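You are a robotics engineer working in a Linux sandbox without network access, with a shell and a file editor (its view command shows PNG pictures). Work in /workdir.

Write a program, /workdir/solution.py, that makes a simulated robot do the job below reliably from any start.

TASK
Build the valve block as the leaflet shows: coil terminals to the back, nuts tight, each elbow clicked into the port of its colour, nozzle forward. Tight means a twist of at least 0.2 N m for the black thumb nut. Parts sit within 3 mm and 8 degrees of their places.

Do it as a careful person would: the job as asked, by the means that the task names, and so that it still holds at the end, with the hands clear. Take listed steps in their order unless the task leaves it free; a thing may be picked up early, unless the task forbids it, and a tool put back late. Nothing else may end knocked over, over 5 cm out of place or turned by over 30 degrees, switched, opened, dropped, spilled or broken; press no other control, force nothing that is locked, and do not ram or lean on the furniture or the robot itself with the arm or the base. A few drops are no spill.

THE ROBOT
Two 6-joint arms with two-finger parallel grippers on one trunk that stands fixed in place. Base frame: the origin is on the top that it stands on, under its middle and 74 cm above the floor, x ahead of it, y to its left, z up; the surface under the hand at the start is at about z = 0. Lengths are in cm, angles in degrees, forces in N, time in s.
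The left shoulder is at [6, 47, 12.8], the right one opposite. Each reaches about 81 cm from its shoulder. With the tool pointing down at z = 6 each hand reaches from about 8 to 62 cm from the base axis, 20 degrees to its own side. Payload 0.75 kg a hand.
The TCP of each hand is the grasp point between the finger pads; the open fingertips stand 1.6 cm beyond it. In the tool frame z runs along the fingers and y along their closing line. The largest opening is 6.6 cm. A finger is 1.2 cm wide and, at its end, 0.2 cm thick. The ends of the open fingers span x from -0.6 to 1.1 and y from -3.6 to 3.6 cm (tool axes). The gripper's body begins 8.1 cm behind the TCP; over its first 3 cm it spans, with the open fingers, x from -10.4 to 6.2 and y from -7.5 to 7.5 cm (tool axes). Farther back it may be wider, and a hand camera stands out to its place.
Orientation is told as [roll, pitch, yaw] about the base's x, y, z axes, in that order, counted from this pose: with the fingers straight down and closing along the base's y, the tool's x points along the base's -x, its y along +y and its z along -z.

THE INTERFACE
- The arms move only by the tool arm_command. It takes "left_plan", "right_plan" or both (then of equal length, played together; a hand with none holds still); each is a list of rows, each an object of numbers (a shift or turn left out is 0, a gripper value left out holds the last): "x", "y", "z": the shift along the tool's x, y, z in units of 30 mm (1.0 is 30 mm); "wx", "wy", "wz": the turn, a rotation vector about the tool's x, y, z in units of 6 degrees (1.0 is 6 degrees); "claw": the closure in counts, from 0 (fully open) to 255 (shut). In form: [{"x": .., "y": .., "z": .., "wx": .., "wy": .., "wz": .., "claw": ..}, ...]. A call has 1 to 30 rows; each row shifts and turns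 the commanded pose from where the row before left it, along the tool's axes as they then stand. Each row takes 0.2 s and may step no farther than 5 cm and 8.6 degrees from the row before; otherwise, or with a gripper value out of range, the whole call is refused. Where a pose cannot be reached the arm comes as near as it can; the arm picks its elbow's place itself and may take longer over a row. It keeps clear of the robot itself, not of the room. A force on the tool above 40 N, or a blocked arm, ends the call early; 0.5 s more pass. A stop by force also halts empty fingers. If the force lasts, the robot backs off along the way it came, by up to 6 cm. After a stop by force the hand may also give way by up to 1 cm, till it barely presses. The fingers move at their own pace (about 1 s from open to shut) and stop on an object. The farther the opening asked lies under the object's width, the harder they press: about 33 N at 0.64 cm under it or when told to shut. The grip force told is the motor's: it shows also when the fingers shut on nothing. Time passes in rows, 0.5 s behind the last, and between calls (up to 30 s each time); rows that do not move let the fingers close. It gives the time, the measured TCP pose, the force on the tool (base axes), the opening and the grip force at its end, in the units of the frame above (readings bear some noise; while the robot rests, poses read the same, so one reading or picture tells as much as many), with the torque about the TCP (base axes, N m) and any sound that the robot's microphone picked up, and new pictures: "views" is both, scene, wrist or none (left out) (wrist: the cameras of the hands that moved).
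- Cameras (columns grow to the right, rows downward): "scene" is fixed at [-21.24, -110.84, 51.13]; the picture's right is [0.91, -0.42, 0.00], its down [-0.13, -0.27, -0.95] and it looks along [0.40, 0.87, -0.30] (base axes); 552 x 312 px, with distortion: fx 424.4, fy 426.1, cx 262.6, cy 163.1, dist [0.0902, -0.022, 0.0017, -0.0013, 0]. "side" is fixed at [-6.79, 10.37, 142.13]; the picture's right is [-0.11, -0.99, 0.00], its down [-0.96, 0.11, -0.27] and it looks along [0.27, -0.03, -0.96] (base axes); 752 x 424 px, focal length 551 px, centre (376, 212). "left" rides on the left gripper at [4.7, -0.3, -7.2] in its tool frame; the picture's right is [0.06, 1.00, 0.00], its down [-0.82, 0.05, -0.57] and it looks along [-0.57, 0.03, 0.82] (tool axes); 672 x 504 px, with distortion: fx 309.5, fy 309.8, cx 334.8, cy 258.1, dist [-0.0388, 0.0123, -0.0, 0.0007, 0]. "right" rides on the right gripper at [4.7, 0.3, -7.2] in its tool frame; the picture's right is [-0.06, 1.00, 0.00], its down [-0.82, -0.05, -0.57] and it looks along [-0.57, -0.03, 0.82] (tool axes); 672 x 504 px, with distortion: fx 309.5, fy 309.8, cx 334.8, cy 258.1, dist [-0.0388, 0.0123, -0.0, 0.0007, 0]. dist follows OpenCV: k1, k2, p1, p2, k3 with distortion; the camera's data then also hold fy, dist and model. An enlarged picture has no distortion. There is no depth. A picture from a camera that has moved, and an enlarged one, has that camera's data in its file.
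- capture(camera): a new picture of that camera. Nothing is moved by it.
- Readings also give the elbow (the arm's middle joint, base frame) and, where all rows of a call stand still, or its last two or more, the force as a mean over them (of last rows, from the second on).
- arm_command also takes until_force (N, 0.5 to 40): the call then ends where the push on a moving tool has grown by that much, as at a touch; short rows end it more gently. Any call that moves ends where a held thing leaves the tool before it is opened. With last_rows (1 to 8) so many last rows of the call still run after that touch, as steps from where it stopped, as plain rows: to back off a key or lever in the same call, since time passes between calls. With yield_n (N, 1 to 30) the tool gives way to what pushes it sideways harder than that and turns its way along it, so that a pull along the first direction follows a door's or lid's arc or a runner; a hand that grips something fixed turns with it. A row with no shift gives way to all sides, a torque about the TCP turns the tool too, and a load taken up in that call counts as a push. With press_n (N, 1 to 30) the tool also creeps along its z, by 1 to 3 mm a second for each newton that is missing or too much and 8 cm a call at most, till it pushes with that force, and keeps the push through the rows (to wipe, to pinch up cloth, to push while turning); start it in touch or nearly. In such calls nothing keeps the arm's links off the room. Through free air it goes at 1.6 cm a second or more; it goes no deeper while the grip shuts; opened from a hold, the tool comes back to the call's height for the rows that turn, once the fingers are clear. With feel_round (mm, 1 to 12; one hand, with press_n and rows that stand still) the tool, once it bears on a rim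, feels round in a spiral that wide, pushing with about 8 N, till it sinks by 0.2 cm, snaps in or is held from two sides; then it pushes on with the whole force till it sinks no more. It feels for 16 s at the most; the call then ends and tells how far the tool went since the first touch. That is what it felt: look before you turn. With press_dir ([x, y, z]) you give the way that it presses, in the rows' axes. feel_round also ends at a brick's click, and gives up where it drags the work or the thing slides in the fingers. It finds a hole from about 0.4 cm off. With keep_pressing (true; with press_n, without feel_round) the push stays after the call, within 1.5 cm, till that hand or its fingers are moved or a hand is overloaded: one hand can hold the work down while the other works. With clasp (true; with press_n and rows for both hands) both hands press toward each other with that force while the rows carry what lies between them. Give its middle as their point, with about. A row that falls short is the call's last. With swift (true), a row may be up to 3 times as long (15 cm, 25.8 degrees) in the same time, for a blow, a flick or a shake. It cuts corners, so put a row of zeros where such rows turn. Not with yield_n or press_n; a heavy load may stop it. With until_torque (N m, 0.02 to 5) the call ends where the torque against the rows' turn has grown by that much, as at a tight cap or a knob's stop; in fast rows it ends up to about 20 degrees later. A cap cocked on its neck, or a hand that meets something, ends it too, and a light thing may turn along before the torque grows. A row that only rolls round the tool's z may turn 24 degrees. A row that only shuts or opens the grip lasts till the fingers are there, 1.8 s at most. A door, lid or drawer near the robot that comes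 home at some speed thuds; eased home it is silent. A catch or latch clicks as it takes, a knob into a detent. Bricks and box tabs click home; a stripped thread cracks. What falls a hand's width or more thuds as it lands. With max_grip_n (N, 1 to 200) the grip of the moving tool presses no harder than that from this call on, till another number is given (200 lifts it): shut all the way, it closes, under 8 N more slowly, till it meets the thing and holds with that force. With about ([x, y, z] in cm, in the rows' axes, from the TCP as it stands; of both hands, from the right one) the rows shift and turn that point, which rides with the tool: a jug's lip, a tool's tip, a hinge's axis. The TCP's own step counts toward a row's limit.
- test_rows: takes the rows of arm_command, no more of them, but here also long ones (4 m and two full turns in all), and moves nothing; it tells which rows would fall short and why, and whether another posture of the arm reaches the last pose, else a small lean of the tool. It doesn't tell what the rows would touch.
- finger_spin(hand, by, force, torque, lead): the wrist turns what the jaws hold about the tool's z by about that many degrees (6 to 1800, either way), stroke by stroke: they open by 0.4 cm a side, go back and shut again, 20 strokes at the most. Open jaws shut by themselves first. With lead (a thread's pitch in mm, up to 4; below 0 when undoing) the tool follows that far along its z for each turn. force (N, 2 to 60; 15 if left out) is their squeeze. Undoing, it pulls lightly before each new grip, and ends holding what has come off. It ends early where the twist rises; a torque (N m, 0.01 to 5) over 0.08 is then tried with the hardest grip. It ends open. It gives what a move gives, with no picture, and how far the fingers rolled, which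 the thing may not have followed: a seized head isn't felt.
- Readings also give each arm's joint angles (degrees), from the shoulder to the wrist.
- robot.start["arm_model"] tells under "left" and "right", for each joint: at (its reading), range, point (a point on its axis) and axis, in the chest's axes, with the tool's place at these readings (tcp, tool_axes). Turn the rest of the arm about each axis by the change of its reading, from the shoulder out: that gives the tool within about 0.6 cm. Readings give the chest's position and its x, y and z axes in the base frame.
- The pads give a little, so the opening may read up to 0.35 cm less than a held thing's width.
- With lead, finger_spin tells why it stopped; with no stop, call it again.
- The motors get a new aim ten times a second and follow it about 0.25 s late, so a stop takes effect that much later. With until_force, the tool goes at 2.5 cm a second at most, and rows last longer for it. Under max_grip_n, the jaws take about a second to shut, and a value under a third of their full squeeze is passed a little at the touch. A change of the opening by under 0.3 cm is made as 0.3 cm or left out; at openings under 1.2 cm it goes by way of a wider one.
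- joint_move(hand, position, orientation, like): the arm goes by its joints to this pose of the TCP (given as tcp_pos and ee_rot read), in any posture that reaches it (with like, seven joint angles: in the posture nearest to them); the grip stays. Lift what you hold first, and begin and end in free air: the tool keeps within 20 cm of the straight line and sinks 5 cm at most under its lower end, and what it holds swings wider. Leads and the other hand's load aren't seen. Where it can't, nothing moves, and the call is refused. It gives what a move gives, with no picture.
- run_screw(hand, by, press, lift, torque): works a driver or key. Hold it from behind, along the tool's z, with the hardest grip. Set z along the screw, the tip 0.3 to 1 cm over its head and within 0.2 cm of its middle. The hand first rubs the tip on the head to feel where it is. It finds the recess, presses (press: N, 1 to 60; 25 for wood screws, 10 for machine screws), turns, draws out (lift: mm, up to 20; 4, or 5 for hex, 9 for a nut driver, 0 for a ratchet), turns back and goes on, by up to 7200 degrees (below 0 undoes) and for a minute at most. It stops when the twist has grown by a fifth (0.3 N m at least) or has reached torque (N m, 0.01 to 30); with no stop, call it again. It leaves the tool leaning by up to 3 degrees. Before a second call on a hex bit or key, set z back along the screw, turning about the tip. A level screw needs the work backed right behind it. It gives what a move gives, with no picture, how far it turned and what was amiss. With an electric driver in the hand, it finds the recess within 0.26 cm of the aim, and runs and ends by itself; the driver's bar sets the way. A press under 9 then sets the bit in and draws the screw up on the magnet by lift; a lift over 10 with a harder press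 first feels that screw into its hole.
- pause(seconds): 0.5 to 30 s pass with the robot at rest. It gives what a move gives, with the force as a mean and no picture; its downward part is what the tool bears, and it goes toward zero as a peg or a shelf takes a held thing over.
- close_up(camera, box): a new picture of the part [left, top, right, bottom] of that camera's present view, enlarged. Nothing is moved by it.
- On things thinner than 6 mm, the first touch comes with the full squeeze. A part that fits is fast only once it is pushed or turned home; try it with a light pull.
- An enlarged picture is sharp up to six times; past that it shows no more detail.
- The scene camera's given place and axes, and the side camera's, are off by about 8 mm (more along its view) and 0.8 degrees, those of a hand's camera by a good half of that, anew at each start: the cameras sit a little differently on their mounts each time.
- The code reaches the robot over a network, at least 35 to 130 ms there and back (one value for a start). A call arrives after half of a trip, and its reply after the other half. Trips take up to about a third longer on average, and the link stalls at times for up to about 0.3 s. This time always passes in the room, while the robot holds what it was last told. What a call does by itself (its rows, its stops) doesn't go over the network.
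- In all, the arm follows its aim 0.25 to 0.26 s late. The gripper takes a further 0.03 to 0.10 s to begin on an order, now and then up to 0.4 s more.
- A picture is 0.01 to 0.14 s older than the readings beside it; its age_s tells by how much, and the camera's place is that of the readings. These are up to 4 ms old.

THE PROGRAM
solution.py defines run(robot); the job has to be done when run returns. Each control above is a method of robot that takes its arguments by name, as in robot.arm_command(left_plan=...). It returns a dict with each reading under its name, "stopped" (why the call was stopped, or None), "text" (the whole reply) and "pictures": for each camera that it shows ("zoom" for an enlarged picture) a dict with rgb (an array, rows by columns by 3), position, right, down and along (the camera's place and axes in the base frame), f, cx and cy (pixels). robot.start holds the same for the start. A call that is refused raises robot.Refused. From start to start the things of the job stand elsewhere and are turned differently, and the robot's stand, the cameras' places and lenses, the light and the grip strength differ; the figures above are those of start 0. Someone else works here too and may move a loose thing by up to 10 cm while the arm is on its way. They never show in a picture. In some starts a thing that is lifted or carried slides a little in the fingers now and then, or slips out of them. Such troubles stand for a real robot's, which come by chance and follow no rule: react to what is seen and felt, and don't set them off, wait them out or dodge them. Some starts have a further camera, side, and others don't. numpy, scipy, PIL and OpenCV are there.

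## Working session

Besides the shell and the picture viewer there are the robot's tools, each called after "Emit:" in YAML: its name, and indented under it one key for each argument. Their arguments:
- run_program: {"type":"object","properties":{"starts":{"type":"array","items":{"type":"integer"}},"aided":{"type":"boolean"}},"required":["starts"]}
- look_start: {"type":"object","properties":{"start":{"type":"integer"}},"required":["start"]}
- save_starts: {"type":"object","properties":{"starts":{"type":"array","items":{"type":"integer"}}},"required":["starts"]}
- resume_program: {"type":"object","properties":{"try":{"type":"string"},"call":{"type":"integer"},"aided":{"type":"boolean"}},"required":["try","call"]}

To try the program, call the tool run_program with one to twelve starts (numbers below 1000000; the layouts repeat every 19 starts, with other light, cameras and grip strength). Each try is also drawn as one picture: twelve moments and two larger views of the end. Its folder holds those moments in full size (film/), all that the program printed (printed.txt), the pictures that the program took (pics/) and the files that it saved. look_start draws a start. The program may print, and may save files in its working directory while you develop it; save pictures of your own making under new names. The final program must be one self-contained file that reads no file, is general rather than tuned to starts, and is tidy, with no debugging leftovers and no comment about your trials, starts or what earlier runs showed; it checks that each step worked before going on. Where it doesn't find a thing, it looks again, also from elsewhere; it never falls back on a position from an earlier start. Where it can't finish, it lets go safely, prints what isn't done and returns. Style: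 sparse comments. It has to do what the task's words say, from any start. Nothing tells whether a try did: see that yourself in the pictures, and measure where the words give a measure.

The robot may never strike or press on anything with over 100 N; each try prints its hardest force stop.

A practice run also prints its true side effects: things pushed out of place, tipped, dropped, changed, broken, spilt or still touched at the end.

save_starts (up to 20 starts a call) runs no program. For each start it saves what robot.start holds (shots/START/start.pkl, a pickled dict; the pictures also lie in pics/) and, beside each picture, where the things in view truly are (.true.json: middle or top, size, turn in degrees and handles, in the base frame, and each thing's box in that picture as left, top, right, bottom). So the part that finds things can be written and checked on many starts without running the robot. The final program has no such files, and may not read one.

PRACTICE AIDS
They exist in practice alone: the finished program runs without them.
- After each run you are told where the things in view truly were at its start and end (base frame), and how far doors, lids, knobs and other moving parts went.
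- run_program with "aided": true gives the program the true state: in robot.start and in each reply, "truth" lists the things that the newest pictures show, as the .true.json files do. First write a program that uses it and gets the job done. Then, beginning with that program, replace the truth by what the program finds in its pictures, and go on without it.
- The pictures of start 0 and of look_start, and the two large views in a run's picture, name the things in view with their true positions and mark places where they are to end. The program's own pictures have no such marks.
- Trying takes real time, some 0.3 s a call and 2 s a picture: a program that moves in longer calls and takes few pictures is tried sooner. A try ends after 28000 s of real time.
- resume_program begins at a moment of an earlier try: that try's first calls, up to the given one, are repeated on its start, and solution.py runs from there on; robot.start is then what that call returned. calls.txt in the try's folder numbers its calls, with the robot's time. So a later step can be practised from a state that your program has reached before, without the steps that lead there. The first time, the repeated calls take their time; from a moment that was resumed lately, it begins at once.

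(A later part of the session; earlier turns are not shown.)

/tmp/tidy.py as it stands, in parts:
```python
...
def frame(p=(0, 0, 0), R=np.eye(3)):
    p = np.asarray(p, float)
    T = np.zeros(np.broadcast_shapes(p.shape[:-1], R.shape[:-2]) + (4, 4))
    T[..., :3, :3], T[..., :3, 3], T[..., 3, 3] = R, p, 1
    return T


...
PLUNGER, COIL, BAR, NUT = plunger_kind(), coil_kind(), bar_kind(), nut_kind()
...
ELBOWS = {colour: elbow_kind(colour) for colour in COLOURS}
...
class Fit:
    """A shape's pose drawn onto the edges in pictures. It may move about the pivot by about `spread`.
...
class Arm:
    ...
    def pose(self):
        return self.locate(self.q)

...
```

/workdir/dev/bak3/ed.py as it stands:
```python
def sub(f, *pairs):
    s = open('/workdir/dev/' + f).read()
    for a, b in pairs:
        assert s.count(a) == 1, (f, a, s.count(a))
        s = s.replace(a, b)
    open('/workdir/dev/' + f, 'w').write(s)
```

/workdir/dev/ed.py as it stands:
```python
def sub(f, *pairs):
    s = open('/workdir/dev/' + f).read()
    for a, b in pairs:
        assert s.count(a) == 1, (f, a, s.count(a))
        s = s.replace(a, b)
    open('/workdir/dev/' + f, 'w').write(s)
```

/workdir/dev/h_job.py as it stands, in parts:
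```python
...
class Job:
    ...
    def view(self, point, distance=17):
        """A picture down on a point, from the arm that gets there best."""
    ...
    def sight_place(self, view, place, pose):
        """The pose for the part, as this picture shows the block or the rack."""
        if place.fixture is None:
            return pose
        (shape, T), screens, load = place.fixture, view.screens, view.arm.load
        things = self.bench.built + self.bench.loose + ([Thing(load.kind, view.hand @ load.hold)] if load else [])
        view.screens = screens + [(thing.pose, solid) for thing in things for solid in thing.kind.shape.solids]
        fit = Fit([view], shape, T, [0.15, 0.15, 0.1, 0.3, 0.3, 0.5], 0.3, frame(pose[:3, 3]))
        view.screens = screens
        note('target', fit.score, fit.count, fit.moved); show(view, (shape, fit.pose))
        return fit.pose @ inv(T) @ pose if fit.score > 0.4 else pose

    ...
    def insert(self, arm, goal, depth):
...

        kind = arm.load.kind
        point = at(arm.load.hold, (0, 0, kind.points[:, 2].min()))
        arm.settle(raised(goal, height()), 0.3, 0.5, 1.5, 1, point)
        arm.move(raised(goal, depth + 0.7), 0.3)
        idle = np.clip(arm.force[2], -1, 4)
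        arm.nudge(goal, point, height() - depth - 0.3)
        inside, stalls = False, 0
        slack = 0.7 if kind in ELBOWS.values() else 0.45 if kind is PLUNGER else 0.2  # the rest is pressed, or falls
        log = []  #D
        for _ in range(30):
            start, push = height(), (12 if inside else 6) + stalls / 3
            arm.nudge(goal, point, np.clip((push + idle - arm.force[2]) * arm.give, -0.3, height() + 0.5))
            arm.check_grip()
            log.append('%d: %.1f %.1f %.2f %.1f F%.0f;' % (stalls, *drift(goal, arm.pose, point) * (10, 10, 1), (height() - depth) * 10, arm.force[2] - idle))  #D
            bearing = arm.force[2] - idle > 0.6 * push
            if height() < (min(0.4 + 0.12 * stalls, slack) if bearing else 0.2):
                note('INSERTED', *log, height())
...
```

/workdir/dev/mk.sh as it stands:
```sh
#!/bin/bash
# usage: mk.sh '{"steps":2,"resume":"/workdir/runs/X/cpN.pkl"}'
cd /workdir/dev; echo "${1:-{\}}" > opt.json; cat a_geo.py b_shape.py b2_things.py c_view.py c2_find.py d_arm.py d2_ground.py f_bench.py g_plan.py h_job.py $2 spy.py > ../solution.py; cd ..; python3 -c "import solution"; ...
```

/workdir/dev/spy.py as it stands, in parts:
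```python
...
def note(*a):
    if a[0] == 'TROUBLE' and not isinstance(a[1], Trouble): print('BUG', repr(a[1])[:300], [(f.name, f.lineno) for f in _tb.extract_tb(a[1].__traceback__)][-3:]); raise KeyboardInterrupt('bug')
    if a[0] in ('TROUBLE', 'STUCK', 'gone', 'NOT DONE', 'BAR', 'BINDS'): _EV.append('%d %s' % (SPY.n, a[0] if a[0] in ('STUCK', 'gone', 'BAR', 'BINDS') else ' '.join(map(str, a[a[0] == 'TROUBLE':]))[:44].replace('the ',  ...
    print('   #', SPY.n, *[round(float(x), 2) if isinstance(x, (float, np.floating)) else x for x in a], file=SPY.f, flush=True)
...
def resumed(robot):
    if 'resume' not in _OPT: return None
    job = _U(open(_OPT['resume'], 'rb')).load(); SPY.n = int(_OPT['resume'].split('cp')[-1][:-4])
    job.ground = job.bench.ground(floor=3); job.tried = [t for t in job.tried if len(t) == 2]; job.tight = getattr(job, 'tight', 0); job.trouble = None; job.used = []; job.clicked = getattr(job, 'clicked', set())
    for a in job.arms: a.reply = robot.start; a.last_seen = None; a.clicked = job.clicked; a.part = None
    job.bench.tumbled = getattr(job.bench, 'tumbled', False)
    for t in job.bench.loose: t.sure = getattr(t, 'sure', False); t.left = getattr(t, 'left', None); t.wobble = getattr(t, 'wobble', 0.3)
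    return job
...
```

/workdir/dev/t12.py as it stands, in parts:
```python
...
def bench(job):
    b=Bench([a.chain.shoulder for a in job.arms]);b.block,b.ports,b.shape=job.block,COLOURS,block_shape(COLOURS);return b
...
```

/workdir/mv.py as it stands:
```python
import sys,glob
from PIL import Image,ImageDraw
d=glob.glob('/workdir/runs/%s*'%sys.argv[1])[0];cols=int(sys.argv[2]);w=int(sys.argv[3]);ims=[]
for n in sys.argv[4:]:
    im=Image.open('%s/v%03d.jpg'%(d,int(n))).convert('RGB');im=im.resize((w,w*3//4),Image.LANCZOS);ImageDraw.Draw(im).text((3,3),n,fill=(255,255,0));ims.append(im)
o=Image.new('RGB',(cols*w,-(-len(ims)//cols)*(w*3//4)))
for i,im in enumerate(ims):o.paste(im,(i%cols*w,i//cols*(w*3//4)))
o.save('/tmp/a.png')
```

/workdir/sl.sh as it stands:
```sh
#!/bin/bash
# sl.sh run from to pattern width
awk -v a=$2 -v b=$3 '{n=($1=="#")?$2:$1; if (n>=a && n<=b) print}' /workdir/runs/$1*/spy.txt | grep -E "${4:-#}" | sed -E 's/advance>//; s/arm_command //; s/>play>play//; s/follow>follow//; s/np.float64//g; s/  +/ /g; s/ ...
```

View /tmp/a.png

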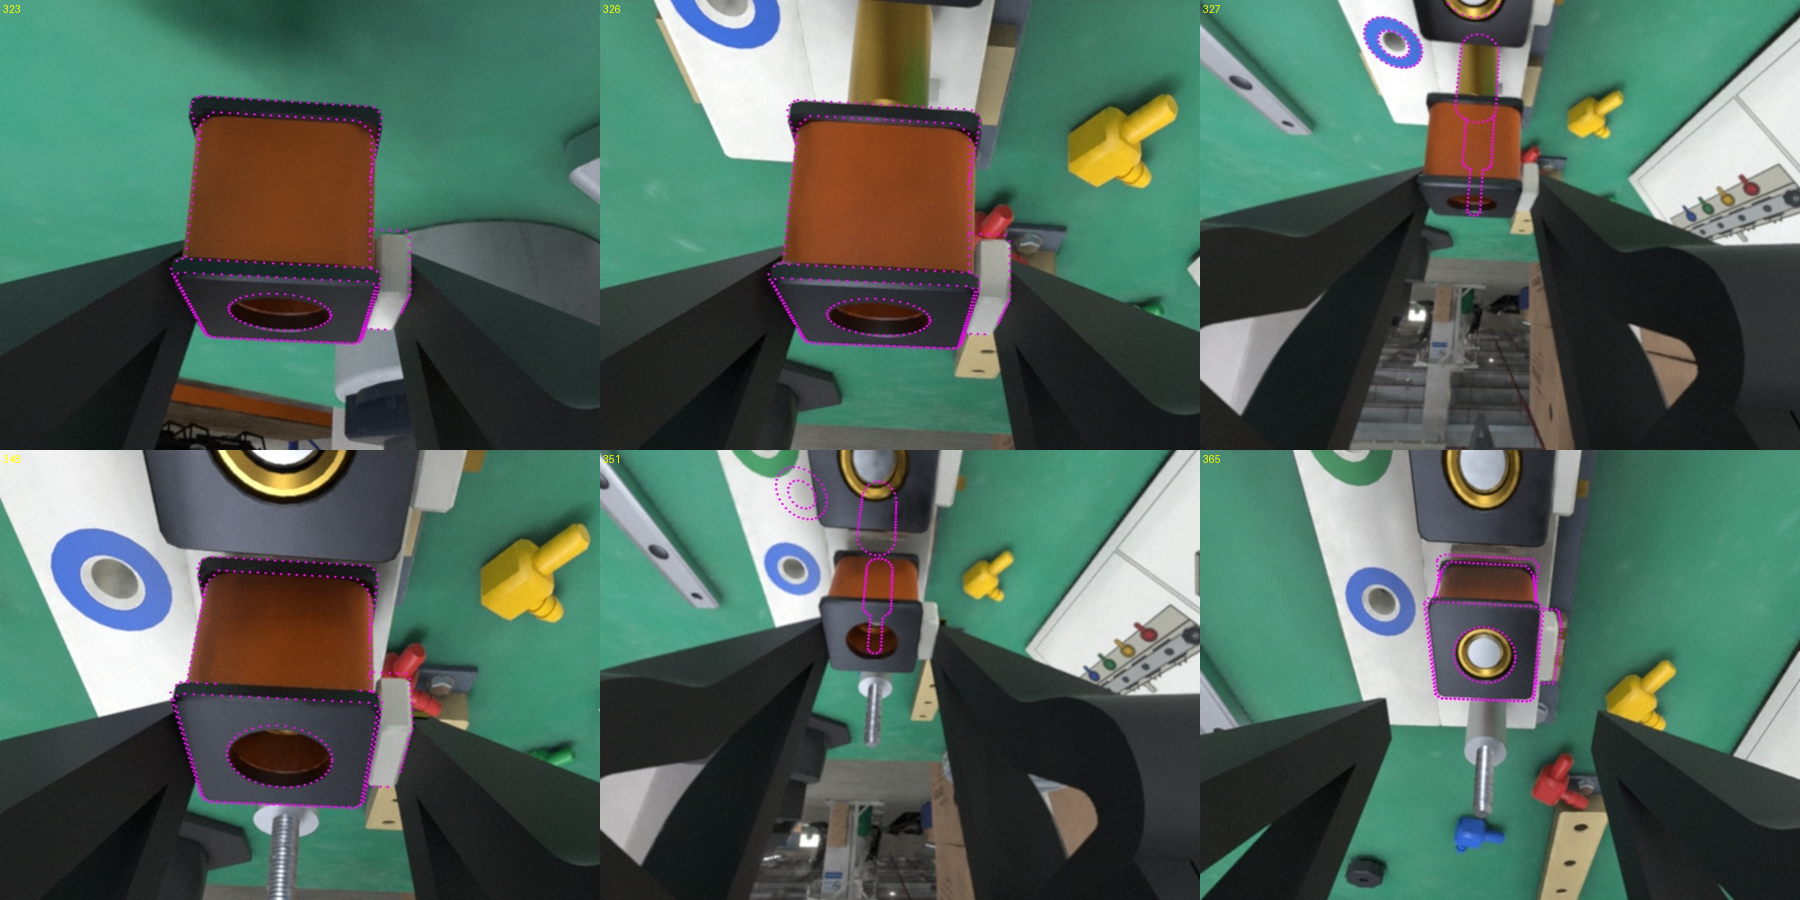

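```bash
cd /workdir/dev; cat d_arm.py
```

```text
# ---------------------------------------------------------------- the arms

class Arm:
    """One arm. Its pose is the true one: the readings corrected by what its camera has seen."""

    WAIST = -75.5, 63  # farther round, the arm would meet its own foot
    SLACK = np.array([0.3, 0.55, 0.4, 0.2, 0.25, 0.35])  # how far friction keeps each joint behind its aim
    STIFFNESS = np.array([5, 5, 3, 1, 1, 1])  # N m a degree
    DOUBT = np.r_[[1, 0.4, 0.4, 2.5, 2.5, 2.5], [0.2, 0.2],  # the joints' offsets and sag
                  [0.35, 0.35, 0.5, 0.5, 0.5, 0.5], [1.5, 0.4, 0.2, 0.1, 0.1, 0.2]]  # the camera's mount, the stand

    def __init__(self, robot, side, clicked):
        self.robot, self.side, self.sign = robot, side, 1 if side == 'left' else -1
        self.chain = Chain(robot.start['arm_model'][side], robot.start['chest position'])
        self.limits = self.chain.limits + (5.0, -5.0)
        self.limits[0] = sorted(np.multiply(self.WAIST, self.sign))
        self.errors, self.lag = np.zeros(20), np.zeros(6)
        self.sightings, self.tip, self.clicked = [], np.eye(4), clicked
        self.part = self.load = self.last_seen = None
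        self.take(robot.start)
        picture = robot.start['pictures'][side]
        self.told_mount = inv(self.chain.fk(self.q)) @ camera_pose(picture)
        self.focal, self.size = picture['f'], np.array(picture['rgb'].shape[1::-1])

    def take(self, reply):
        R = Rotation.from_euler('xyz', reply[self.side + '_ee_rot'], degrees=True).as_matrix() @ DOWN
        self.q = self.chain.ik(frame(reply[self.side + '_tcp_pos'], R))[0]
        self.opening, self.reply = reply[self.side + '_opening'], reply
        self.force, self.torque = np.array(reply[self.side + '_force']), reply[self.side + '_moment'][2]
        for sound in re.findall(r'\b(snap|click|pop)\b', reply['text']) if self.part in ELBOWS.values() else ():
            (self.clicked.discard if sound == 'pop' else self.clicked.add)(self.part)

    def bias(self, q):
        elbow, wrist, _ = self.chain.points(q)
        out = rz(q[..., 0])[..., 0]
        levers = [((wrist - p) * out).sum(-1)[..., None] / 30 for p in (self.chain.shoulder, elbow)]
        return self.errors[:6] + sum(k * lever * u for k, lever, u in zip(self.errors[6:8], levers, np.eye(6)[1:]))

    @property
    def stand(self):
        return frame(self.chain.shoulder) @ twist(self.errors[14:]) @ frame(-self.chain.shoulder)

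    @property
    def mount(self):
        return inv(self.tip) @ self.told_mount @ twist(self.errors[8:14])

    @property
    def pose(self):
        return self.locate(self.q)

    def locate(self, q):
        return self.stand @ self.chain.fk(q + self.bias(q)) @ self.tip

    def joints(self, T):
        q, margin = self.chain.ik(inv(self.stand) @ T @ inv(self.tip))
        return q - self.bias(q), margin

    def strain(self, T):
        """What it costs the arm to take these poses; infinite where it can't."""
        q, margin = self.joints(T)
        room = np.minimum(q - self.limits[:, 0], self.limits[:, 1] - q).min(-1)
        cost = np.maximum(2.5 - margin, 0) + np.interp(room, (0, 1.5, 5), (4, 0.45, 0))
        cost += np.maximum(35 - q[..., 4], 0) / 10
        cost += np.maximum(22 - norm((self.chain.points(q)[1] - self.chain.shoulder)[..., :2]), 0) / 2
        return np.where((margin > 0.5) & (room > 0) & (q[..., 4] > 15), cost + np.abs(q[..., 5]) / 200, np.inf)

    def calibrate(self, block, free):
        """Fits the joints' and the mount's errors, and the block's place if it is free, to the sightings."""
        home = self.chain.ik(tool(self.chain.shoulder + (35, 0, -5)))[0]  # here the tip is where it is read

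        def misfit(x):
            self.errors = x[:20]
            place = block @ twist([x[20], x[21], 0, 0, 0, x[22]])
            cameras = self.locate(np.array([s[0] for s in self.sightings])) @ self.mount
            rows = np.ravel([w @ offset(place, C @ seen) for C, (_, seen, w) in zip(cameras, self.sightings)])
            return np.r_[rows / (1 + (rows / 3) ** 2) ** 0.3, x[:20] / self.DOUBT, x[20:] * (0.2 if free else 1e3),
                         (self.locate(home) - self.chain.fk(home))[:3, 3] / 0.3]

        x = least_squares(misfit, np.r_[self.errors, 0, 0, 0], x_scale='jac', max_nfev=30).x
        misfit(x)
        return block @ twist([x[20], x[21], 0, 0, 0, x[22]])

    def sight_fingers(self, views):
        for view in views:
            view.pose, view.screens = self.mount, []
        fit = Fit(views, Shape(fingers(views[0].opening)), np.eye(4), [0.4] * 6, 0.6)
        if fit.score > 0.5:
            self.tip = self.tip @ frame(fit.pose[:3, 3])
        for view in views:
            self.register(view)

    def look(self, point=None, zoom=1.0):
        """A picture from the hand's camera, enlarged round a point if one is given."""
        if zoom <= 1:
            picture = self.robot.capture(camera=self.side)['pictures'][self.side]
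        else:
            p, half = at(inv(self.pose @ self.mount), point), self.size / 2 / zoom
            middle = np.clip(p[:2] / p[2] * self.focal + self.size / 2, half, self.size - half)
            window = np.r_[middle - half, middle + half].round(1).tolist()
            picture = self.robot.close_up(camera=self.side, box=window)['pictures']['zoom']
        view = View(picture)
        self.q = view.q = self.chain.ik(view.pose @ inv(self.told_mount))[0]
        view.arm, view.opening = self, self.opening
        return self.register(view)

    def register(self, view):
        view.hand = self.locate(view.q)
        view.pose = view.hand @ self.mount
        view.screens = [(view.hand, solid) for solid in fingers(view.opening) + finger_roots(view.opening)]
        return view

    def rows(self, path):
        poses = self.chain.fk(np.vstack([self.q + self.lag, path]))
        return [dict(zip(('x', 'y', 'z', 'wx', 'wy', 'wz'), (offset(A, B) / [3, 3, 3, 6, 6, 6]).tolist()))
                for A, B in zip(poses, poses[1:])]

    def play(self, path, opening=None, pressing=False, **options):
        """Runs through joint angles, a row each. The motors' aim stays beyond a touch only while pressing."""
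        for i in range(0, len(path), 30):
            part = path[i:i + 30]
            rows = self.rows(part)
            if opening is not None:
                rows[0]['claw'] = float(np.clip(255 * (1 - opening / WIDE), 0, 255))
            self.take(self.robot.arm_command(**{self.side + '_plan': rows}, **options))
            self.behind = part[-1] - self.q  #D
            if self.reply['stopped']:
                self.lag = np.zeros(6)
                return False
            self.lag = part[-1] - self.q if pressing else np.clip(part[-1] - self.q, -self.SLACK, self.SLACK)
        return True

    def grip(self, opening):
        self.take(self.robot.arm_command(**{self.side + '_plan': [{'claw': 255 * max(1 - opening / WIDE, 0.0)}]}))

    @property
    def holding(self):
        squeezing = self.reply[self.side + '_grip_force'] > 5
        return self.load is not None and self.opening > 0.6 * self.load.width and squeezing

    def check_grip(self):
        if self.load and not self.holding:
            raise Trouble('the %s slipped out of the fingers' % self.load.kind.name)

    def release(self, ground):
        """Opens as wide as the neighbours allow, and backs off."""
        poses = np.array([self.pose, self.pose @ BACK])
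        self.grip(min(self.load.width + np.array([0.4, 0.7, 1, 1.4]), key=lambda w: ground.cramp(poses, w).max() - w))
        self.load = None
        self.move(self.pose @ BACK)

    def roll(self, angle, step, **options):
        """Turns the hand about its own axis; false if that was stopped."""
        n = int(abs(angle) / step) + 1
        self.take(self.robot.arm_command(**{self.side + '_plan': [{'wz': float(angle / n / 6)}] * n}, **options))
        self.lag[5] = np.sign(angle) * self.SLACK[5]
        if self.reply['stopped']:
            self.lag = np.zeros(6)
        return not self.reply['stopped']

    def wrist_step(self, point, shift):
        """The turns of the wrist joints, which have the least friction, that shift a point in x, y and yaw."""
        J = np.array([drift(self.pose, T, point) for T in self.locate(self.q + 0.01 * np.eye(6)[3:])]) / 0.01
        return np.r_[0, 0, 0, np.linalg.solve(J @ J.T + 0.003 * np.eye(3), J @ shift)]

    @property
    def levers(self):
        """How far the tool shifts for a degree of each joint."""
        return (self.chain.fk(self.q + 0.01 * np.eye(6)) - self.chain.fk(self.q))[:, :3, 3] / 0.01

    @property
    def give(self):
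        """How far the aim has to go down for a newton more."""
        return 0.3 * np.sum(self.levers[:, 2] ** 2 / self.STIFFNESS)

    def push(self, force):
        """Sets the motors' aim so that the tool presses down with this force, and hardly sideways."""
        d = np.degrees(self.levers / 100) @ ((self.force - (0, 0, force)) * (0.5, 0.5, 0.9)) / self.STIFFNESS
        return self.play(self.q + self.lag + np.linspace(0, 1, 4)[1:, None] * d, pressing=True)

    def nudge(self, goal, point, down):
        """Lowers the aim and steers a point of the tool over its place."""
        d = self.joints(raised(self.pose, -down))[0] - self.q
        d += self.wrist_step(point, 0.7 * drift(self.pose, goal, point))
        if abs(d[5]) > 0.05 and np.sign(d[5]) * self.lag[5] < 0.2:
            self.lag[5] += 0.3 * np.sign(d[5])
        return self.play(self.q + self.lag + np.linspace(0, 1, 4)[1:, None] * d, pressing=True)

    def stir(self, point, radius, yaw):
        """Rubs a point of the tool round in a spiral, out and back, and rocks the tool about the upright."""
        t = np.linspace(0, 1, 25)[1:]
        shifts = np.sin(np.pi * t)[:, None] * np.c_[radius * rz(1080 * t)[:, :2, 0], yaw * np.sin(8 * np.pi * t)]
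        return self.play(self.q + self.lag + [self.wrist_step(point, shift) for shift in shifts], pressing=True)

    def timed(self, path, speed=1.0):
        """The joint angles of a path at even times, starting and ending gently."""
        poses = self.chain.fk(path)
        steps = [offset(A, B) for A, B in zip(poses, poses[1:])]
        rows = np.r_[0, np.cumsum([max(norm(d[:3]) / 4, norm(d[3:]) / 7.5, 1e-6) for d in steps])]
        t = np.linspace(0, 1, int(1.6 * rows[-1] / speed) + 3)[1:]
        return np.stack([np.interp((3 - 2 * t) * t * t * rows[-1], rows, q) for q in path.T], 1)

    def straight(self, A, B):
        return self.joints(np.array([between(A, B, t) for t in np.linspace(0, 1, 7)]))[0]

    def follow(self, legs, speed=1.0, **options):
        path = np.vstack([self.timed(leg, speed) for leg in legs] + [legs[-1][-1]])
        drive = np.clip(np.diff(np.vstack([self.q, path]), axis=0) * 1e3, -1, 1)
        for i in range(1, len(drive)):
            drive[i] += drive[i - 1] * (1 - np.abs(drive[i]))
        return self.play(path + drive * self.SLACK, **options)

    def move(self, goal, speed=0.6, **options):
        return self.follow([self.straight(self.pose, goal)], speed, **options)

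    def within_reach(self, T):
        """The pose, drawn in and leant outward as far as the arm's length and its wrist demand."""
        bearing = rz(heading(T[:3, 3] - self.chain.shoulder))
        if self.joints(T)[1] < 0.4:
            options = frame(-np.arange(30)[:, None] * bearing[:, 0]) @ T
            T = options[np.argmax(self.joints(options)[1] > 0.7)]
        options = frame(T[:3, 3], bearing @ ry(-np.arange(45)) @ bearing.T @ T[:3, :3])
        return options[np.argmax(self.joints(options)[0][:, 4] < self.chain.limits[4, 1] - 2)]

    def route(self, goal, ground, opening, then=()):
        """A way up, across and down, as low as the ground allows; None if the robot itself is in the way."""
        wide = max(self.opening, opening or 0)
        for height in np.arange(min(self.pose[2, 3], goal[2, 3]), 36, 1.5):
            up, over = (self.within_reach(raised(T, max(height - T[2, 3], 0))) for T in (self.pose, goal))
            across = np.linspace(self.joints(up)[0], self.joints(over)[0], 50)
            if ground.free(self.locate(across), wide, self.load, 2).all():  # a stretched arm hangs low
                legs = [self.straight(self.pose, up), across, self.straight(over, goal)]
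                path = np.vstack([across[::7], legs[2][-1]] + [self.joints(T)[0] for T in then])
                if 'would fall short:' not in self.robot.test_rows(**{self.side + '_plan': self.rows(path)})['text']:
                    return [leg for leg in legs if np.ptp(leg, axis=0).max() > 0.3] or [across]
                return None

    def travel(self, goal, ground, opening=None, then=()):
        """Goes to a pose, if it can, and if it can go on from there to the poses in `then`."""
        for _ in range(2):
            legs = self.route(goal, ground, opening, then)
            if legs is None:
                return False
            if not self.follow(legs, opening=opening):
                self.check_grip()
                break
            miss = offset(self.pose, goal)
            if norm(miss[:3]) < 1.5 and norm(miss[3:]) < 5:
                return True
        raise Trouble('the %s arm did not get to its pose' % self.side)

    def settle(self, goal, across=0.06, up=0.15, turned=0.7, tries=6, point=(0, 0, 0)):
        """Brings a point of the tool to its place with the fewest joints, each driven past its friction."""
        scale = np.array([across, across, up, turned, turned, turned])
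        tip = frame(point)

        def error(T):
            return np.r_[(goal @ tip - T @ tip)[:3, 3], rotvec(goal[:3, :3] @ T[:3, :3].T)] / scale

        for _ in range(tries):
            now = error(self.pose)
            if norm(now[:2]) < 1 and np.abs(now[2:]).max() < 1 or norm(self.force) > 12:
                return
            J = np.array([now - error(T) for T in self.locate(self.q + 0.01 * np.eye(6))]).T / 0.01
            choices = []
            for used in np.array(list(itertools.product((1, 0), repeat=6))[:-1]):
                d = np.linalg.lstsq(J * used, now, rcond=None)[0] * used
                choices.append((np.sum((J @ d - now) ** 2) + 0.01 * np.sum((J * used) ** 2), d))
            d = min(choices, key=lambda choice: choice[0])[1]
            d /= max(np.abs(d).sum() / 4, 1)
            self.play(np.tile(self.q + np.where(d != 0, d + np.sign(d) * self.SLACK, 0.6 * self.lag), (2, 1)))
```

```bash
cd /workdir; grep -h '# [0-9]* target' runs/07[124]_*/spy.txt | awk '{s=$4; b=int(s*10); h[b]++} END{for(i=0;i<10;i++) print i/10, h[i]}'; for d in runs/07[124]_* runs/06[89]_*; do [ $d = runs/074_start341 ] && continue; awk -v d=$d '$3=="target" && $4<0.5 {print d, $0}' $d/spy.txt; done | cut -c1-140 | head -30; grep -h STUCK runs/0[67]*/spy.txt | grep -v NOT | awk '{print $(NF-1)}' | sort -n | awk '{b=int(($1+30)/3)*3-30; h[b]++} END{for(i=-30;i<12;i+=3) print i, h[i]}'
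```

```text
0 6
0.1 36
0.2 12
0.3 9
0.4 8
0.5 12
0.6 38
0.7 296
0.8 619
0.9 604
runs/071_start312    # 478 target 0.0 0 [0. 0. 0. 0. 0. 0. 0.]
runs/071_start313    # 432 target 0.0 0 [0. 0. 0. 0. 0. 0. 0.]
runs/071_start316    # 451 target 0.4 29 [ 0.01  0.01  0.06  0.01  0.11 -0.   -0.  ]
runs/071_start319    # 422 target 0.0 0 [0. 0. 0. 0. 0. 0. 0.]
runs/071_start319    # 443 target 0.32 19 [-0.01  0.05  0.   -0.01 -0.08  0.18 -0.  ]
runs/071_start321    # 506 target 0.37 29 [ 0.    0.01  0.03 -0.02  0.01 -0.   -0.  ]
runs/071_start322    # 420 target 0.0 0 [0. 0. 0. 0. 0. 0. 0.]
runs/072_start327    # 442 target 0.36 31 [-0.04  0.01  0.04 -0.    0.06 -0.   -0.  ]
runs/072_start328    # 378 target 0.34 28 [ 0.05  0.02  0.05 -0.    0.03 -0.   -0.  ]
runs/072_start335    # 461 target 0.45 31 [ 0.01 -0.02  0.02 -0.02  0.03 -0.   -0.  ]
runs/074_start337    # 438 target 0.3 25 [ 0.04  0.02 -0.02  0.06  0.06 -0.12  0.  ]
runs/074_start339    # 744 target 0.45 175 [ 0.08 -0.    0.05  0.17 -0.01 -0.21 -0.  ]
runs/074_start339    # 803 target 0.11 146 [ 0.12  0.08  0.01 -0.1  -0.01  0.41  0.  ]
runs/074_start340    # 463 target 0.48 36 [ 0.04  0.1   0.03  0.02  0.04 -0.01 -0.  ]
runs/074_start347    # 407 target 0.33 28 [ 0.03 -0.03  0.01 -0.01  0.01 -0.   -0.  ]
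-30 
-27 
-24 
-21 
-18 2
-15 1
-12 4
-9 1
-6 3
-3 2
0 14
3 18
6 20
9 
```

```bash
cd /workdir; ./sl.sh 074_start339 735 810 '#' 250 | head -40; python3 mv.py 074_start339 2 700 744 803; for d in runs/0[67]*; do [ -f $d/spy.txt ] && awk -v d=$d '$3=="put"||$3=="==="{if($3=="===")k=$5" "$6} $3=="STUCK" && $(NF-1)<-3 {print d, k, $2, $(NF-1), $NF}' $d/spy.txt; done
```

```text
 # 740 INSERTED 0: 1.9 0.2 -0.14 6.2 F3; 0: 1.5 -0.1 0.11 4.9 F2; 0: 1.0 0.4 -0.06 2.9 F2; 0: 0.2 0.8 -0.08 1.4 F3; 0: -0.6 0.3 0.07 -0.6 F4; 0: -0.5 0.1 0.24 -0.8 F4; 1: 0.1 0.1 0.24 -6.9 F3; 1: -0.3 -0.1 0.11 -12.0 F4; 0.1
 # 743 released 4.58 [-0.5 0.3 -3. ]
 # 744 target 0.45 175 [ 0.08 -0. 0.05 0.17 -0.01 -0.21 -0. ]
 # 744 left yellow elbow 0.74 [ 0.17 -0.76] [ 0.02 0.01 0.17 0.11 -0.73 -0.76 0. ] [0.74]
 # 744 === checkpoint yellow elbow
 # 747 pick right cost 4.33 tilt 20.0 width 1.6 3.4 True True
 # 748 hover 0.95 [ 0.13 0.02 0.05 -0.13 0.03 0.29 -0.02]
 # 751 gripped [-0.1 -0.03 0.15 0.23 0.07 0.37] 1.48 1.6 [-2.3 -2.1 1.7]
 # 753 in hand 0.96 [ 0.15 0. -0.06 -0.05 0.62 -0.59 -0.01]
 # 755 put final [33.67 6.95 3. ] 1.4 0.0
 # 756 in hand 0.87 [ 0.02 0. -0.03 0.08 0.57 -0.04 -0. ]
 # 757 target 0.97 194 [ 0.15 0.11 0.04 -0.11 -0.11 0.21 0. ]
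 # 771 INSERTED 0: -1.1 -0.2 0.16 -3.3 F5; 0: -1.0 -0.2 0.03 -3.4 F4; 1: 1.4 0.6 -0.21 -0.7 F4; 2: 0.9 0.3 0.08 -1.5 F4; 2: 0.7 0.1 0.07 -1.6 F8; 3: 0.2 0.4 0.03 -2.0 F3; 3: -0.5 -0.3 0.07 -3.0 F10; 4: -1.2 -1.0 -0.10 -13.5 F11; 0.05
 # 772 push 14 [-1.8 -2.5 10. ] [33.9 6.94 5.1 ]
 # 773 push 20 [ 0.5 1.9 17.7] [33.9 6.88 5.11]
 # 774 push 25 [-2.2 -3.9 21.8] [33.91 6.87 5.12]
 # 775 push 29 [ 2.1 3.8 31.6] [33.95 6.82 5.01]
 # 778 released 2.98 [ 3.7 11.4 -0.4]
 # 783 target 0.83 191 [ 0.02 0.05 -0.02 -0.05 0.04 0.08 0. ]
 # 783 left yellow elbow 0.83 [ 0. -1.03] [-0.02 -0.05 0. -1.26 0.77 -1.03 0. ] [0.83 0.83 0.83 0.35 0.34 0.48 0.41 0.38 0.36 0.43 0.52 0.41 0.33 0.43 0.53 0.38 0.25 0.31 0.83]
 # 783 === checkpoint green elbow
 # 789 inspect green elbow [ 42.27 -29.12 1.6 ] 0.85/0.35/0.0 0.84/0.47/0.0 0.83/0.90/0.0 0.73/0.23/0.0 0.72/0.25/0.0 [ 0.07 0.03 0.01 -0.21 0.07 0.05 -0.01]
 # 791 pick right cost 1.34 tilt 9.93 width 1.6 3.4 True True
 # 792 hover 0.83 [ 0.03 -0.05 0.02 0.08 0.08 -0.1 -0.01]
 # 797 gripped [ 0.14 -0.15 0.07 0.15 -0.14 0.12] 1.49 1.6 [-5.2 -1.9 1.5]
 # 799 in hand 0.78 [ 0.02 0. -0.05 -0.22 -0.1 0.02 -0. ]
 # 801 put final [33.67 2.95 3. ] 1.4 0.0
 # 802 in hand 0.76 [ 0. 0. -0.02 0.16 -0.85 -0.03 -0. ]
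 # 803 target 0.11 146 [ 0.12 0.08 0.01 -0.1 -0.01 0.41 0. ]
 # 809 INSERTED 0: 0.5 0.2 0.11 -2.7 F1; 0: 0.4 0.2 0.17 -7.1 F1; 0: -0.0 -0.1 0.01 -12.7 F9; 0.13
 # 810 push 14 [-0.4 -2.5 11.6] [33.84 3. 5.01]
runs/061_start50 bar  410 -12.2 F13;
runs/061_start50 bar  436 -16.4 F12;
runs/062_start66 plunger  120 -6.2 F13;
runs/067_start91 plunger  156 -5.6 F15;
runs/072_start334 plunger  124 -10.5 F14;
runs/072_start334 plunger  149 -10.1 F14;
runs/072_start334 plunger  174 -9.7 F14;
runs/072_start334 plunger  199 -10.0 F13;
runs/072_start334 plunger  330 -5.1 F14;
runs/074_start341 coil  345 -18.0 F14;
runs/074_start341 coil  673 -4.7 F6;
```

View /tmp/a.png

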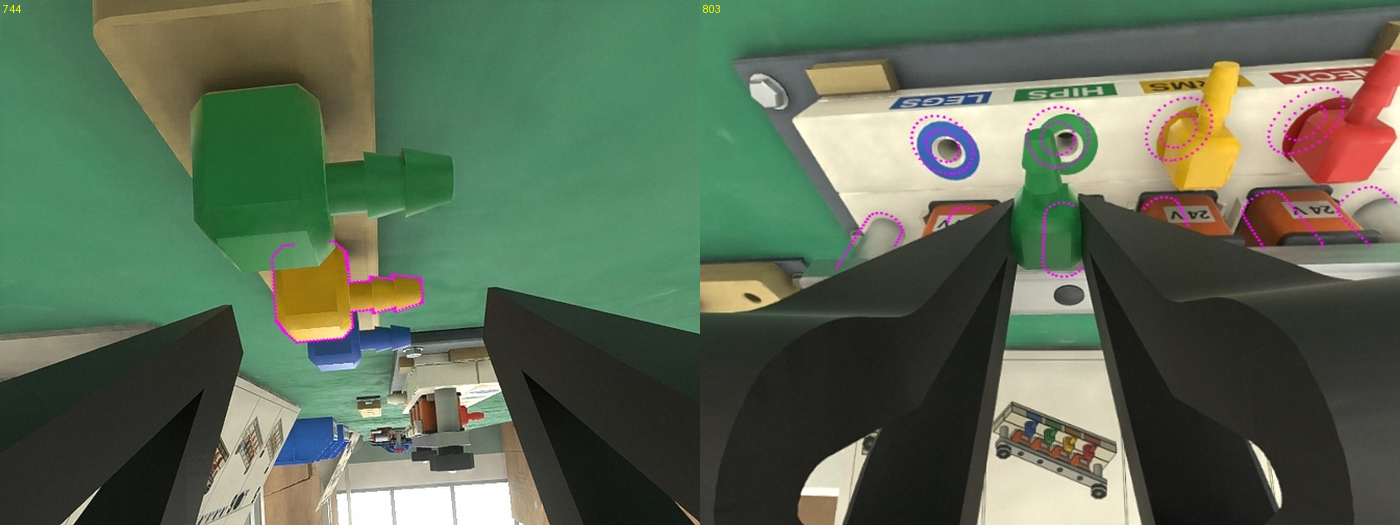

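```bash
cd /workdir/dev; cat > e_wide.py <<'EOF'
from ed import sub
sub('h_job.py',
('''        view.screens = screens
        note('target\'''', '''        if fit.score < 0.4 and fit.count > 60:  # the manifold is only laid in its nest
            wide = Fit([view], shape, T, [0.4, 0.4, 0.3, 1.5, 1.5, 1.5], 0.9, frame(pose[:3, 3]))
            note('wide', fit.score, wide.score, wide.count, wide.moved)
            fit = wide if wide.score > 0.6 else fit
        view.screens = screens
        note('target\''''),
('''        slack = 0.7 if kind in ELBOWS.values() else 0.45 if kind is PLUNGER else 0.2  # the rest is pressed, or falls
''', '''        slack = {PLUNGER: 0.45, COIL: 1.2, BAR: 0.8, NUT: 0.2}.get(kind, 0.7)  # the rest falls, or is pressed
'''))
EOF
PYTHONPATH=. python3 e_wide.py; ls ../runs/074_start341/cp3*; grep -n '^ *\(30[4-7]\|36[2-5]\) ' ../runs/074_start341/calls.txt; ./mk.sh '{"resume":"/workdir/runs/074_start341/cp365.pkl","steps":12}'
```

```text
../runs/074_start341/cp307.pkl
../runs/074_start341/cp365.pkl
304:304 449.7 s arm_command
305:305 451.4 s arm_command
306:306 453.0 s arm_command
307:307 453.1 s close_up
362:362 558.7 s arm_command
363:363 559.6 s arm_command
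364:364 561.0 s arm_command
365:365 561.1 s close_up
```

Emit:
resume_program:
  try: "074_start341"
  call: 364

```text
start 341: the program ran to its end; ended at 725 s after 94 calls; force stops 0; side effects: none; picture: runs/075_start341/film.png
truly, at the start (base frame, cm): valve plunger middle [10.5, 20.3, 1.4], turned -61.0 degrees; valve coil middle [19.5, 21.9, 1.4], turned 44.0 degrees; valve plunger middle [28.7, 11.3, 1.4], turned 133.0 degrees; valve coil middle [39.7, 27.6, 1.4], turned -136.0 degrees; valve plunger middle [23.5, 35.2, 1.4], turned 153.0 degrees; valve coil middle [4.5, 12.2, 1.4], turned -140.0 degrees; valve plunger middle [29.5, -6.3, 1.4], turned -28.0 degrees; valve coil middle [12.2, 31.6, 1.4], turned -138.0 degrees; clamp bar middle [8.0, -5.1, 0.5], turned -87.0 degrees; red hose elbow middle [26.2, -17.4, 1.3], turned 163.0 degrees; yellow hose elbow middle [29.4, -11.8, 0.8], turned 5.0 degrees; green hose elbow middle [35.8, -26.0, 0.8], turned 5.0 degrees; blue hose elbow middle [20.9, -24.2, 0.8], turned -69.0 degrees; black thumb nut middle [13.7, -0.8, 0.8], turned 53.0 degrees; black thumb nut middle [12.2, -28.9, 0.8], turned 102.0 degrees; leaflet middle [44.5, 1.2, 13.3], turned -89.0 degrees
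truly, at the end (base frame, cm): valve plunger middle [21.9, 4.9, 4.5], turned -75.0 degrees; valve coil middle [22.1, 4.9, 4.6], turned -90.0 degrees; valve plunger middle [21.9, 0.9, 4.6], turned -104.0 degrees; valve coil middle [22.1, -3.1, 4.8], turned -90.0 degrees; valve plunger middle [21.8, -3.1, 4.8], turned 147.0 degrees; valve coil middle [22.0, -7.1, 5.0], turned -90.0 degrees; valve plunger middle [21.8, -7.1, 4.9], turned -147.0 degrees; valve coil middle [22.1, 0.9, 4.7], turned -90.0 degrees; clamp bar middle [8.0, -5.1, 0.5], turned -87.0 degrees; red hose elbow middle [26.2, -17.4, 1.3], turned 163.0 degrees; yellow hose elbow middle [29.4, -11.8, 0.8], turned 5.0 degrees; green hose elbow middle [35.8, -26.0, 0.8], turned 5.0 degrees; blue hose elbow middle [20.9, -24.2, 0.8], turned -69.0 degrees; black thumb nut middle [13.7, -0.8, 0.8], turned 53.0 degrees; black thumb nut middle [12.2, -28.9, 0.8], turned 102.0 degrees; air manifold middle [21.3, -1.1, 5.0], turned -90.0 degrees
Setback: the coil is not where it was put.
BUG AttributeError("'NoneType' object has no attribute 'shows'") [('search_block', 1464), ('find_strays', 1197), ('nearest', 625)]
halted at 457 bug
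457 calls; 3 events: 400 STUCK; 422 STUCK; 443 coil is not where it was put
```

```bash
cd /workdir; ./sl.sh 075_start341 360 470 '#' 250 | head -50
```

```text
 # 365 === checkpoint coil
 # 369 pick right cost 3.18 tilt 0.0 width 2.8 4.2 True True
 # 370 hover 0.5 [-0.15 -0.47 -0.09 -0.73 0.11 0.49 0.02]
 # 378 gripped [ 0. -0.12 0.03 -0.01 -0.08 0.17] 2.74 2.8 [1.5 2.2 4.2]
 # 380 in hand 0.61 [-0.15 0.01 0.21 0.77 0.15 0.03 0.01]
 # 382 put final [21.91 -6.2 3.4 ] 2.3 0.0
 # 383 in hand 0.53 [-0.02 0. 0.05 0.58 0.55 0.16 0. ]
 # 384 wide 0.11 0.25 296 [ 0.57 -0.23 -0.73 0.72 -1.32 2.65 0. ]
 # 384 target 0.11 304 [ 0.09 0.1 -0.05 -0.22 0. 0.51 0. ]
 # 400 STUCK 0: 0.8 -0.5 -0.02 7.0 F4; 1: 0.1 0.6 -0.20 6.8 F2; 1: 0.1 0.7 -0.19 6.8 F5; 2: -0.3 0.6 0.21 6.9 F9; 3: -0.6 1.2 0.02 7.0 F7; 4: -0.9 0.1 0.03 6.9 F8; 5: -1.2 -0.1 0.03 6.8 F8; 6: -1.5 0.5 0.33 6.7 F8;
 # 403 in hand 0.58 [-0.02 -0. 0.02 -0.07 0.06 -0.11 0. ]
 # 405 in hand 0.51 [-0.01 0. 0.01 0.04 -0.3 0.03 0. ]
 # 406 wide 0.1 0.3 300 [ 0.42 -0.43 -0.69 1.55 -0.33 1.86 0. ]
 # 406 target 0.1 307 [ 0.05 0.09 -0.01 -0.1 0.05 0.41 0. ]
 # 422 STUCK 0: 0.2 0.7 -0.24 6.5 F3; 0: 0.2 0.7 -0.24 6.5 F7; 1: -0.2 -0.6 -0.36 6.3 F6; 2: 0.2 -0.2 -0.25 6.3 F7; 3: 0.1 0.1 -0.05 6.2 F8; 4: 0.3 0.4 0.06 6.2 F8; 5: 0.5 0.3 0.06 6.2 F7; 6: 0.8 -1.2 0.05 6.0 F9;
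 # 425 in hand 0.57 [-0. -0. 0. 0.15 0.33 -0.07 0. ]
 # 427 in hand 0.51 [ 0.01 0. -0.01 0.16 0.03 -0.01 -0. ]
 # 428 wide 0.1 0.79 376 [-0.05 -0.88 0.51 -1.88 0.11 -0.32 -0. ]
 # 428 target 0.79 376 [-0.05 -0.88 0.51 -1.88 0.11 -0.32 -0. ]
 # 436 INSERTED 0: 0.4 0.6 -0.35 -0.8 F0; 0: -0.1 0.3 -0.42 -4.0 F0; 0: -0.0 -0.3 -0.40 -8.6 F-0; 0: -0.4 0.1 0.27 -16.4 F-0; 0: 0.1 -0.6 0.12 -25.2 F-1; -0.22
 # 439 released 3.15 [ 0. -0.6 -3.3]
 # 440 wide 0.08 0.15 245 [ 0.1 0.14 -0.75 -3.75 -2.74 -0.36 0.01]
 # 440 target 0.08 246 [-0.07 0.16 -0.1 -0.05 -0.07 0.28 0. ]
 # 440 left coil 0.24 [0.35 0.71] [ 0.03 -0.09 0.35 0.72 0.18 0.71 -0.01] [0.24 0.24]
 # 443 wide 0.08 0.3 301 [ 0.01 -0.73 -0.75 1.17 1.52 0.66 0. ]
 # 443 target 0.08 313 [-0. -0.08 -0.04 -0.11 0.03 0.17 0. ]
 # 443 left coil 0.3 [0.51 1.99] [-0.13 -0.11 -0.29 0.41 0.24 1.99 0. ] [0.3 0.3]
 # 443 TROUBLE the coil is not where it was put
```

```bash
cd /workdir/dev; cat > e_wide2.py <<'EOF'
from ed import sub
sub('h_job.py',
('''        if fit.score < 0.4 and fit.count > 60:  # the manifold is only laid in its nest
            wide = Fit([view], shape, T, [0.4, 0.4, 0.3, 1.5, 1.5, 1.5], 0.9, frame(pose[:3, 3]))
            note('wide', fit.score, wide.score, wide.count, wide.moved)
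            fit = wide if wide.score > 0.6 else fit
''', ''),
('''        slack = {PLUNGER: 0.45, COIL: 1.2, BAR: 0.8, NUT: 0.2}.get(kind, 0.7)  # the rest falls, or is pressed
''', '''        # A part that binds this near its seat is let go: pulling it back could lift the manifold.
        slack = {PLUNGER: 0.45, COIL: 1.2, BAR: 0.8, NUT: 0.2}.get(kind, 0.7)
'''))
sub('spy.py', ("    job.bench.tumbled =", "    job.bench.first_views = []\n    job.bench.tumbled ="))
EOF
PYTHONPATH=. python3 e_wide2.py; ./mk.sh '{"resume":"/workdir/runs/074_start341/cp307.pkl","steps":2}'
```

```text
(no output)
```

Emit:
resume_program:
  try: "074_start341"
  call: 306

```text
start 341: the program ran to its end; ended at 552 s after 56 calls; force stops 0; side effects: none; picture: runs/076_start341/film.png
truly, at the start (base frame, cm): valve plunger middle [10.5, 20.3, 1.4], turned -61.0 degrees; valve coil middle [19.5, 21.9, 1.4], turned 44.0 degrees; valve plunger middle [28.7, 11.3, 1.4], turned 133.0 degrees; valve coil middle [39.7, 27.6, 1.4], turned -136.0 degrees; valve plunger middle [23.5, 35.2, 1.4], turned 153.0 degrees; valve coil middle [4.5, 12.2, 1.4], turned -140.0 degrees; valve plunger middle [29.5, -6.3, 1.4], turned -28.0 degrees; valve coil middle [12.2, 31.6, 1.4], turned -138.0 degrees; clamp bar middle [8.0, -5.1, 0.5], turned -87.0 degrees; red hose elbow middle [26.2, -17.4, 1.3], turned 163.0 degrees; yellow hose elbow middle [29.4, -11.8, 0.8], turned 5.0 degrees; green hose elbow middle [35.8, -26.0, 0.8], turned 5.0 degrees; blue hose elbow middle [20.9, -24.2, 0.8], turned -69.0 degrees; black thumb nut middle [13.7, -0.8, 0.8], turned 53.0 degrees; black thumb nut middle [12.2, -28.9, 0.8], turned 102.0 degrees; leaflet middle [44.5,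 1.2, 13.3], turned -89.0 degrees
truly, at the end (base frame, cm): valve plunger middle [21.9, 6.0, 4.4], turned -75.0 degrees; valve coil middle [22.1, 6.0, 4.4], turned -90.0 degrees; valve plunger middle [21.9, 2.0, 4.4], turned -104.0 degrees; valve coil middle [22.1, -2.0, 4.4], turned -90.0 degrees; valve plunger middle [21.9, -2.0, 4.4], turned 147.0 degrees; valve coil middle [22.1, -6.0, 4.4], turned -90.0 degrees; valve plunger middle [21.9, -6.0, 4.4], turned -146.0 degrees; valve coil middle [22.2, 2.0, 4.4], turned -90.0 degrees; clamp bar middle [11.3, -13.2, 0.5], turned -63.0 degrees; red hose elbow middle [26.2, -17.4, 1.3], turned 163.0 degrees; yellow hose elbow middle [29.4, -11.8, 0.8], turned 5.0 degrees; green hose elbow middle [35.8, -26.0, 0.8], turned 5.0 degrees; blue hose elbow middle [20.9, -24.2, 0.8], turned -69.0 degrees; black thumb nut middle [13.7, -0.8, 0.8], turned 53.0 degrees; black thumb nut middle [12.2, -28.9, 0.8], turned 102.0 degrees; air manifold middle [21.3, 0.0, 4.6], turned -90.0 degrees
halted at 361 enough
361 calls; 0 events:
```

```bash
cd /workdir; ./sl.sh 076_start341 300 470 '#' 300 | head -30; echo; ./sl.sh 074_start343 780 830 '#' 200 | head -40; grep -n 'force' runs/074_start343/spy.txt | grep -v until_force | cut -c1-330 | head
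```

```text
 # 307 === checkpoint coil
 # 311 inspect coil [ 4.49 11.8 1.4 ] 0.58/0.85/0.9 0.55/0.81/0.2 0.52/0.79/0.3 0.52/0.72/0.3 0.49/0.10/0.3 [ 0.06 0.09 0.02 -0.16 0.11 -4.83 -0.01]
 # 314 pick left cost 12.99 tilt 40.19 width 3.3 5.1 True True
 # 315 hover 0.42 [-0.07 -0.09 0.07 -0.75 0.75 -0.06 -0.01]
 # 321 gripped [ 0.03 -0.02 0.07 0.45 -0.59 0.05] 3.21 3.3 [0.1 1.5 0.5]
 # 323 slid? 0.45 0.45 [ 0.16 0.01 -0.08 -0.2 -0.88 -0.06]
 # 323 in hand 0.45 [ 0.16 0.01 -0.08 -0.24 -0.88 -0.07 -0.01]
 # 325 put final [21.91 -6.2 3.4 ] 2.3 0.0
 # 326 slid? 0.46 0.46 [ 0.03 -0. -0.04 0.23 0.01 0.02]
 # 326 in hand 0.46 [ 0.03 -0. -0.04 0.22 0.02 0.02 -0. ]
 # 327 target 0.94 72 [ 0.13 -0.05 -0.02 -0.05 0.02 -0.03 0. ]
 # 339 INSERTED 0: 2.2 -2.0 0.17 1.2 F1; 0: 1.9 -2.6 -0.02 0.2 F4; 1: 1.8 -3.4 0.11 0.1 F6; 2: 0.6 -1.7 -0.29 0.1 F6; 3: -2.1 1.5 -0.47 -15.3 F1; 3: -0.2 0.1 -0.12 -24.6 F3; -0.16
 # 342 released 4.73 [ 1.5 -4.6 -2.1]
 # 343 target 0.75 142 [ 0.09 -0. 0. 0.02 0.17 -0.14 -0. ]
 # 343 left coil 0.43 [-0.02 -0.17] [-0.02 0.01 -0.02 -1.62 -0. -0.16 -0. ] [0.43 0.13]
 # 343 === checkpoint bar
 # 349 inspect bar [ 7.96 -5.1 0.45] 0.93/0.76/0.0 0.54/0.76/0.0 0.26/0.08/0.0 0.24/0.07/0.0 0.22/0.11/0.0 [ 0.05 -0.11 0.02 -0.03 0.51 0.16 -0. ]
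 # 351 pick right cost 26.15 tilt 23.46 width 2.2 3.2 False False
 # 352 hover 0.86 [ 0.05 0.06 0.03 -0.04 -0.11 -0.11 -0. ]
 # 358 gripped [-0.04 0.04 -0.1 -0.36 -0.01 0.07] 2.23 2.2 [ 0.7 -5. 2.1]
 # 358 drag [ 3.55 -8.21 0.03 -0.18 -0. 20. ]
 # 361 === checkpoint bar

 # 786 INSERTED 0: -0.3 1.8 -0.26 4.5 F-0; 0: -1.4 -0.3 -0.27 -1.1 F0; 0: -0.3 0.1 -0.07 -3.1 F2; 0: -0.2 0.4 0.03 -6.5 F1; 0: -0.4 -0.5 0.02 -14.1 F2; -0.01
 # 787 push 14 [-0.1 0.3 10.7] [28.8 -2.08 4.65]
 # 788 push 20 [-0.5 0.2 18.9] [28.81 -2.09 4.65]
 # 789 push 25 [ 1.3 2.6 24.8] [28.81 -2.1 4.65]
 # 790 push 29 [-0.4 0.5 28.9] [28.81 -2.1 4.64]
 # 791 push 32 [ 0.7 2.1 31.3] [28.81 -2.1 4.64]
 # 792 push 34 [ 0.4 0.8 35.2] [28.81 -2.1 4.64]
 # 793 push 36 [ 0. 0.8 36. ] [28.81 -2.11 4.64]
 # 794 push None [ 0.4 0.5 33.6] [28.79 -2.1 4.64]
 # 795 push 35 [ 1.4 2.2 37.3] [28.79 -2.1 4.64]
 # 796 push 37 [ 0. -1.5 34.4] [28.79 -2.11 4.64]
 # 797 TROUBLE the green elbow does not click
 # 799 put stop [ 37.58 -29.76 1.9 ] 1.3 2
 # 800 in hand 0.73 [-0.31 -0.02 -0.28 -0.41 0.41 0.21 -0.02]
 # 801 target 0.92 216 [ 0.02 0.01 -0.01 0.05 -0.07 -0.02 0. ]
 # 809 INSERTED 0: -0.1 0.4 -0.06 0.8 F1; 0: 0.4 0.8 -0.16 0.2 F1; 0: 0.6 0.6 -0.06 -2.7 F1; 0: 0.3 0.3 -0.07 -5.3 F2; 0: -0.3 -0.2 -0.07 -9.3 F1; 0: -0.2 -0.4 -0.08 -12.7 F10; 0.03
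 # 812 released 2.98 [ 0.5 -0.4 -4.2]
 # 813 target 0.74 230 [ 0.03 0.02 -0.01 0.12 -0.22 0.04 0. ]
 # 813 left green elbow 0.8 [-0.08 -0.06] [-0.01 -0.03 -0.08 -0.34 -0.08 -0.06 -0. ] [0.8]
 # 813 === checkpoint green elbow
 # 815 pick right cost 0.92 tilt 5.0 width 1.6 3.4 True True
 # 816 hover 0.79 [-0.01 -0.02 0. -0.04 0. 0.08 -0. ]
 # 819 gripped [ 0. -0.08 0.13 0.31 0.05 0.25] 1.48 1.6 [-0.2 0.2 4.7]
 # 821 in hand 0.68 [-0.03 0. -0.07 -0.19 -0.13 0.43 -0.01]
 # 823 put final [28.71 -2.09 3. ] 1.4 0.0
 # 824 in hand 0.68 [ 0.02 0. -0.02 0.02 -0.57 0.08 -0. ]
 # 825 target 0.88 151 [-0.03 -0.02 -0.01 -0.01 0.09 -0.03 -0. ]
1247:906 1437.7 build>fit_all>attempt>advance>put>leave>click>stir>play>play arm_command {'right_plan': 24} [28.99, -6.0, 4.88] [-0.3, -3.8, 0.0] [-1.0, -0.8, 1.9] 1.48 heard: snap | stopped in row 18 (right hand): the force on the tool passed its limit at 42 N (the readings are from after the stop); the commanded pose is now th
```

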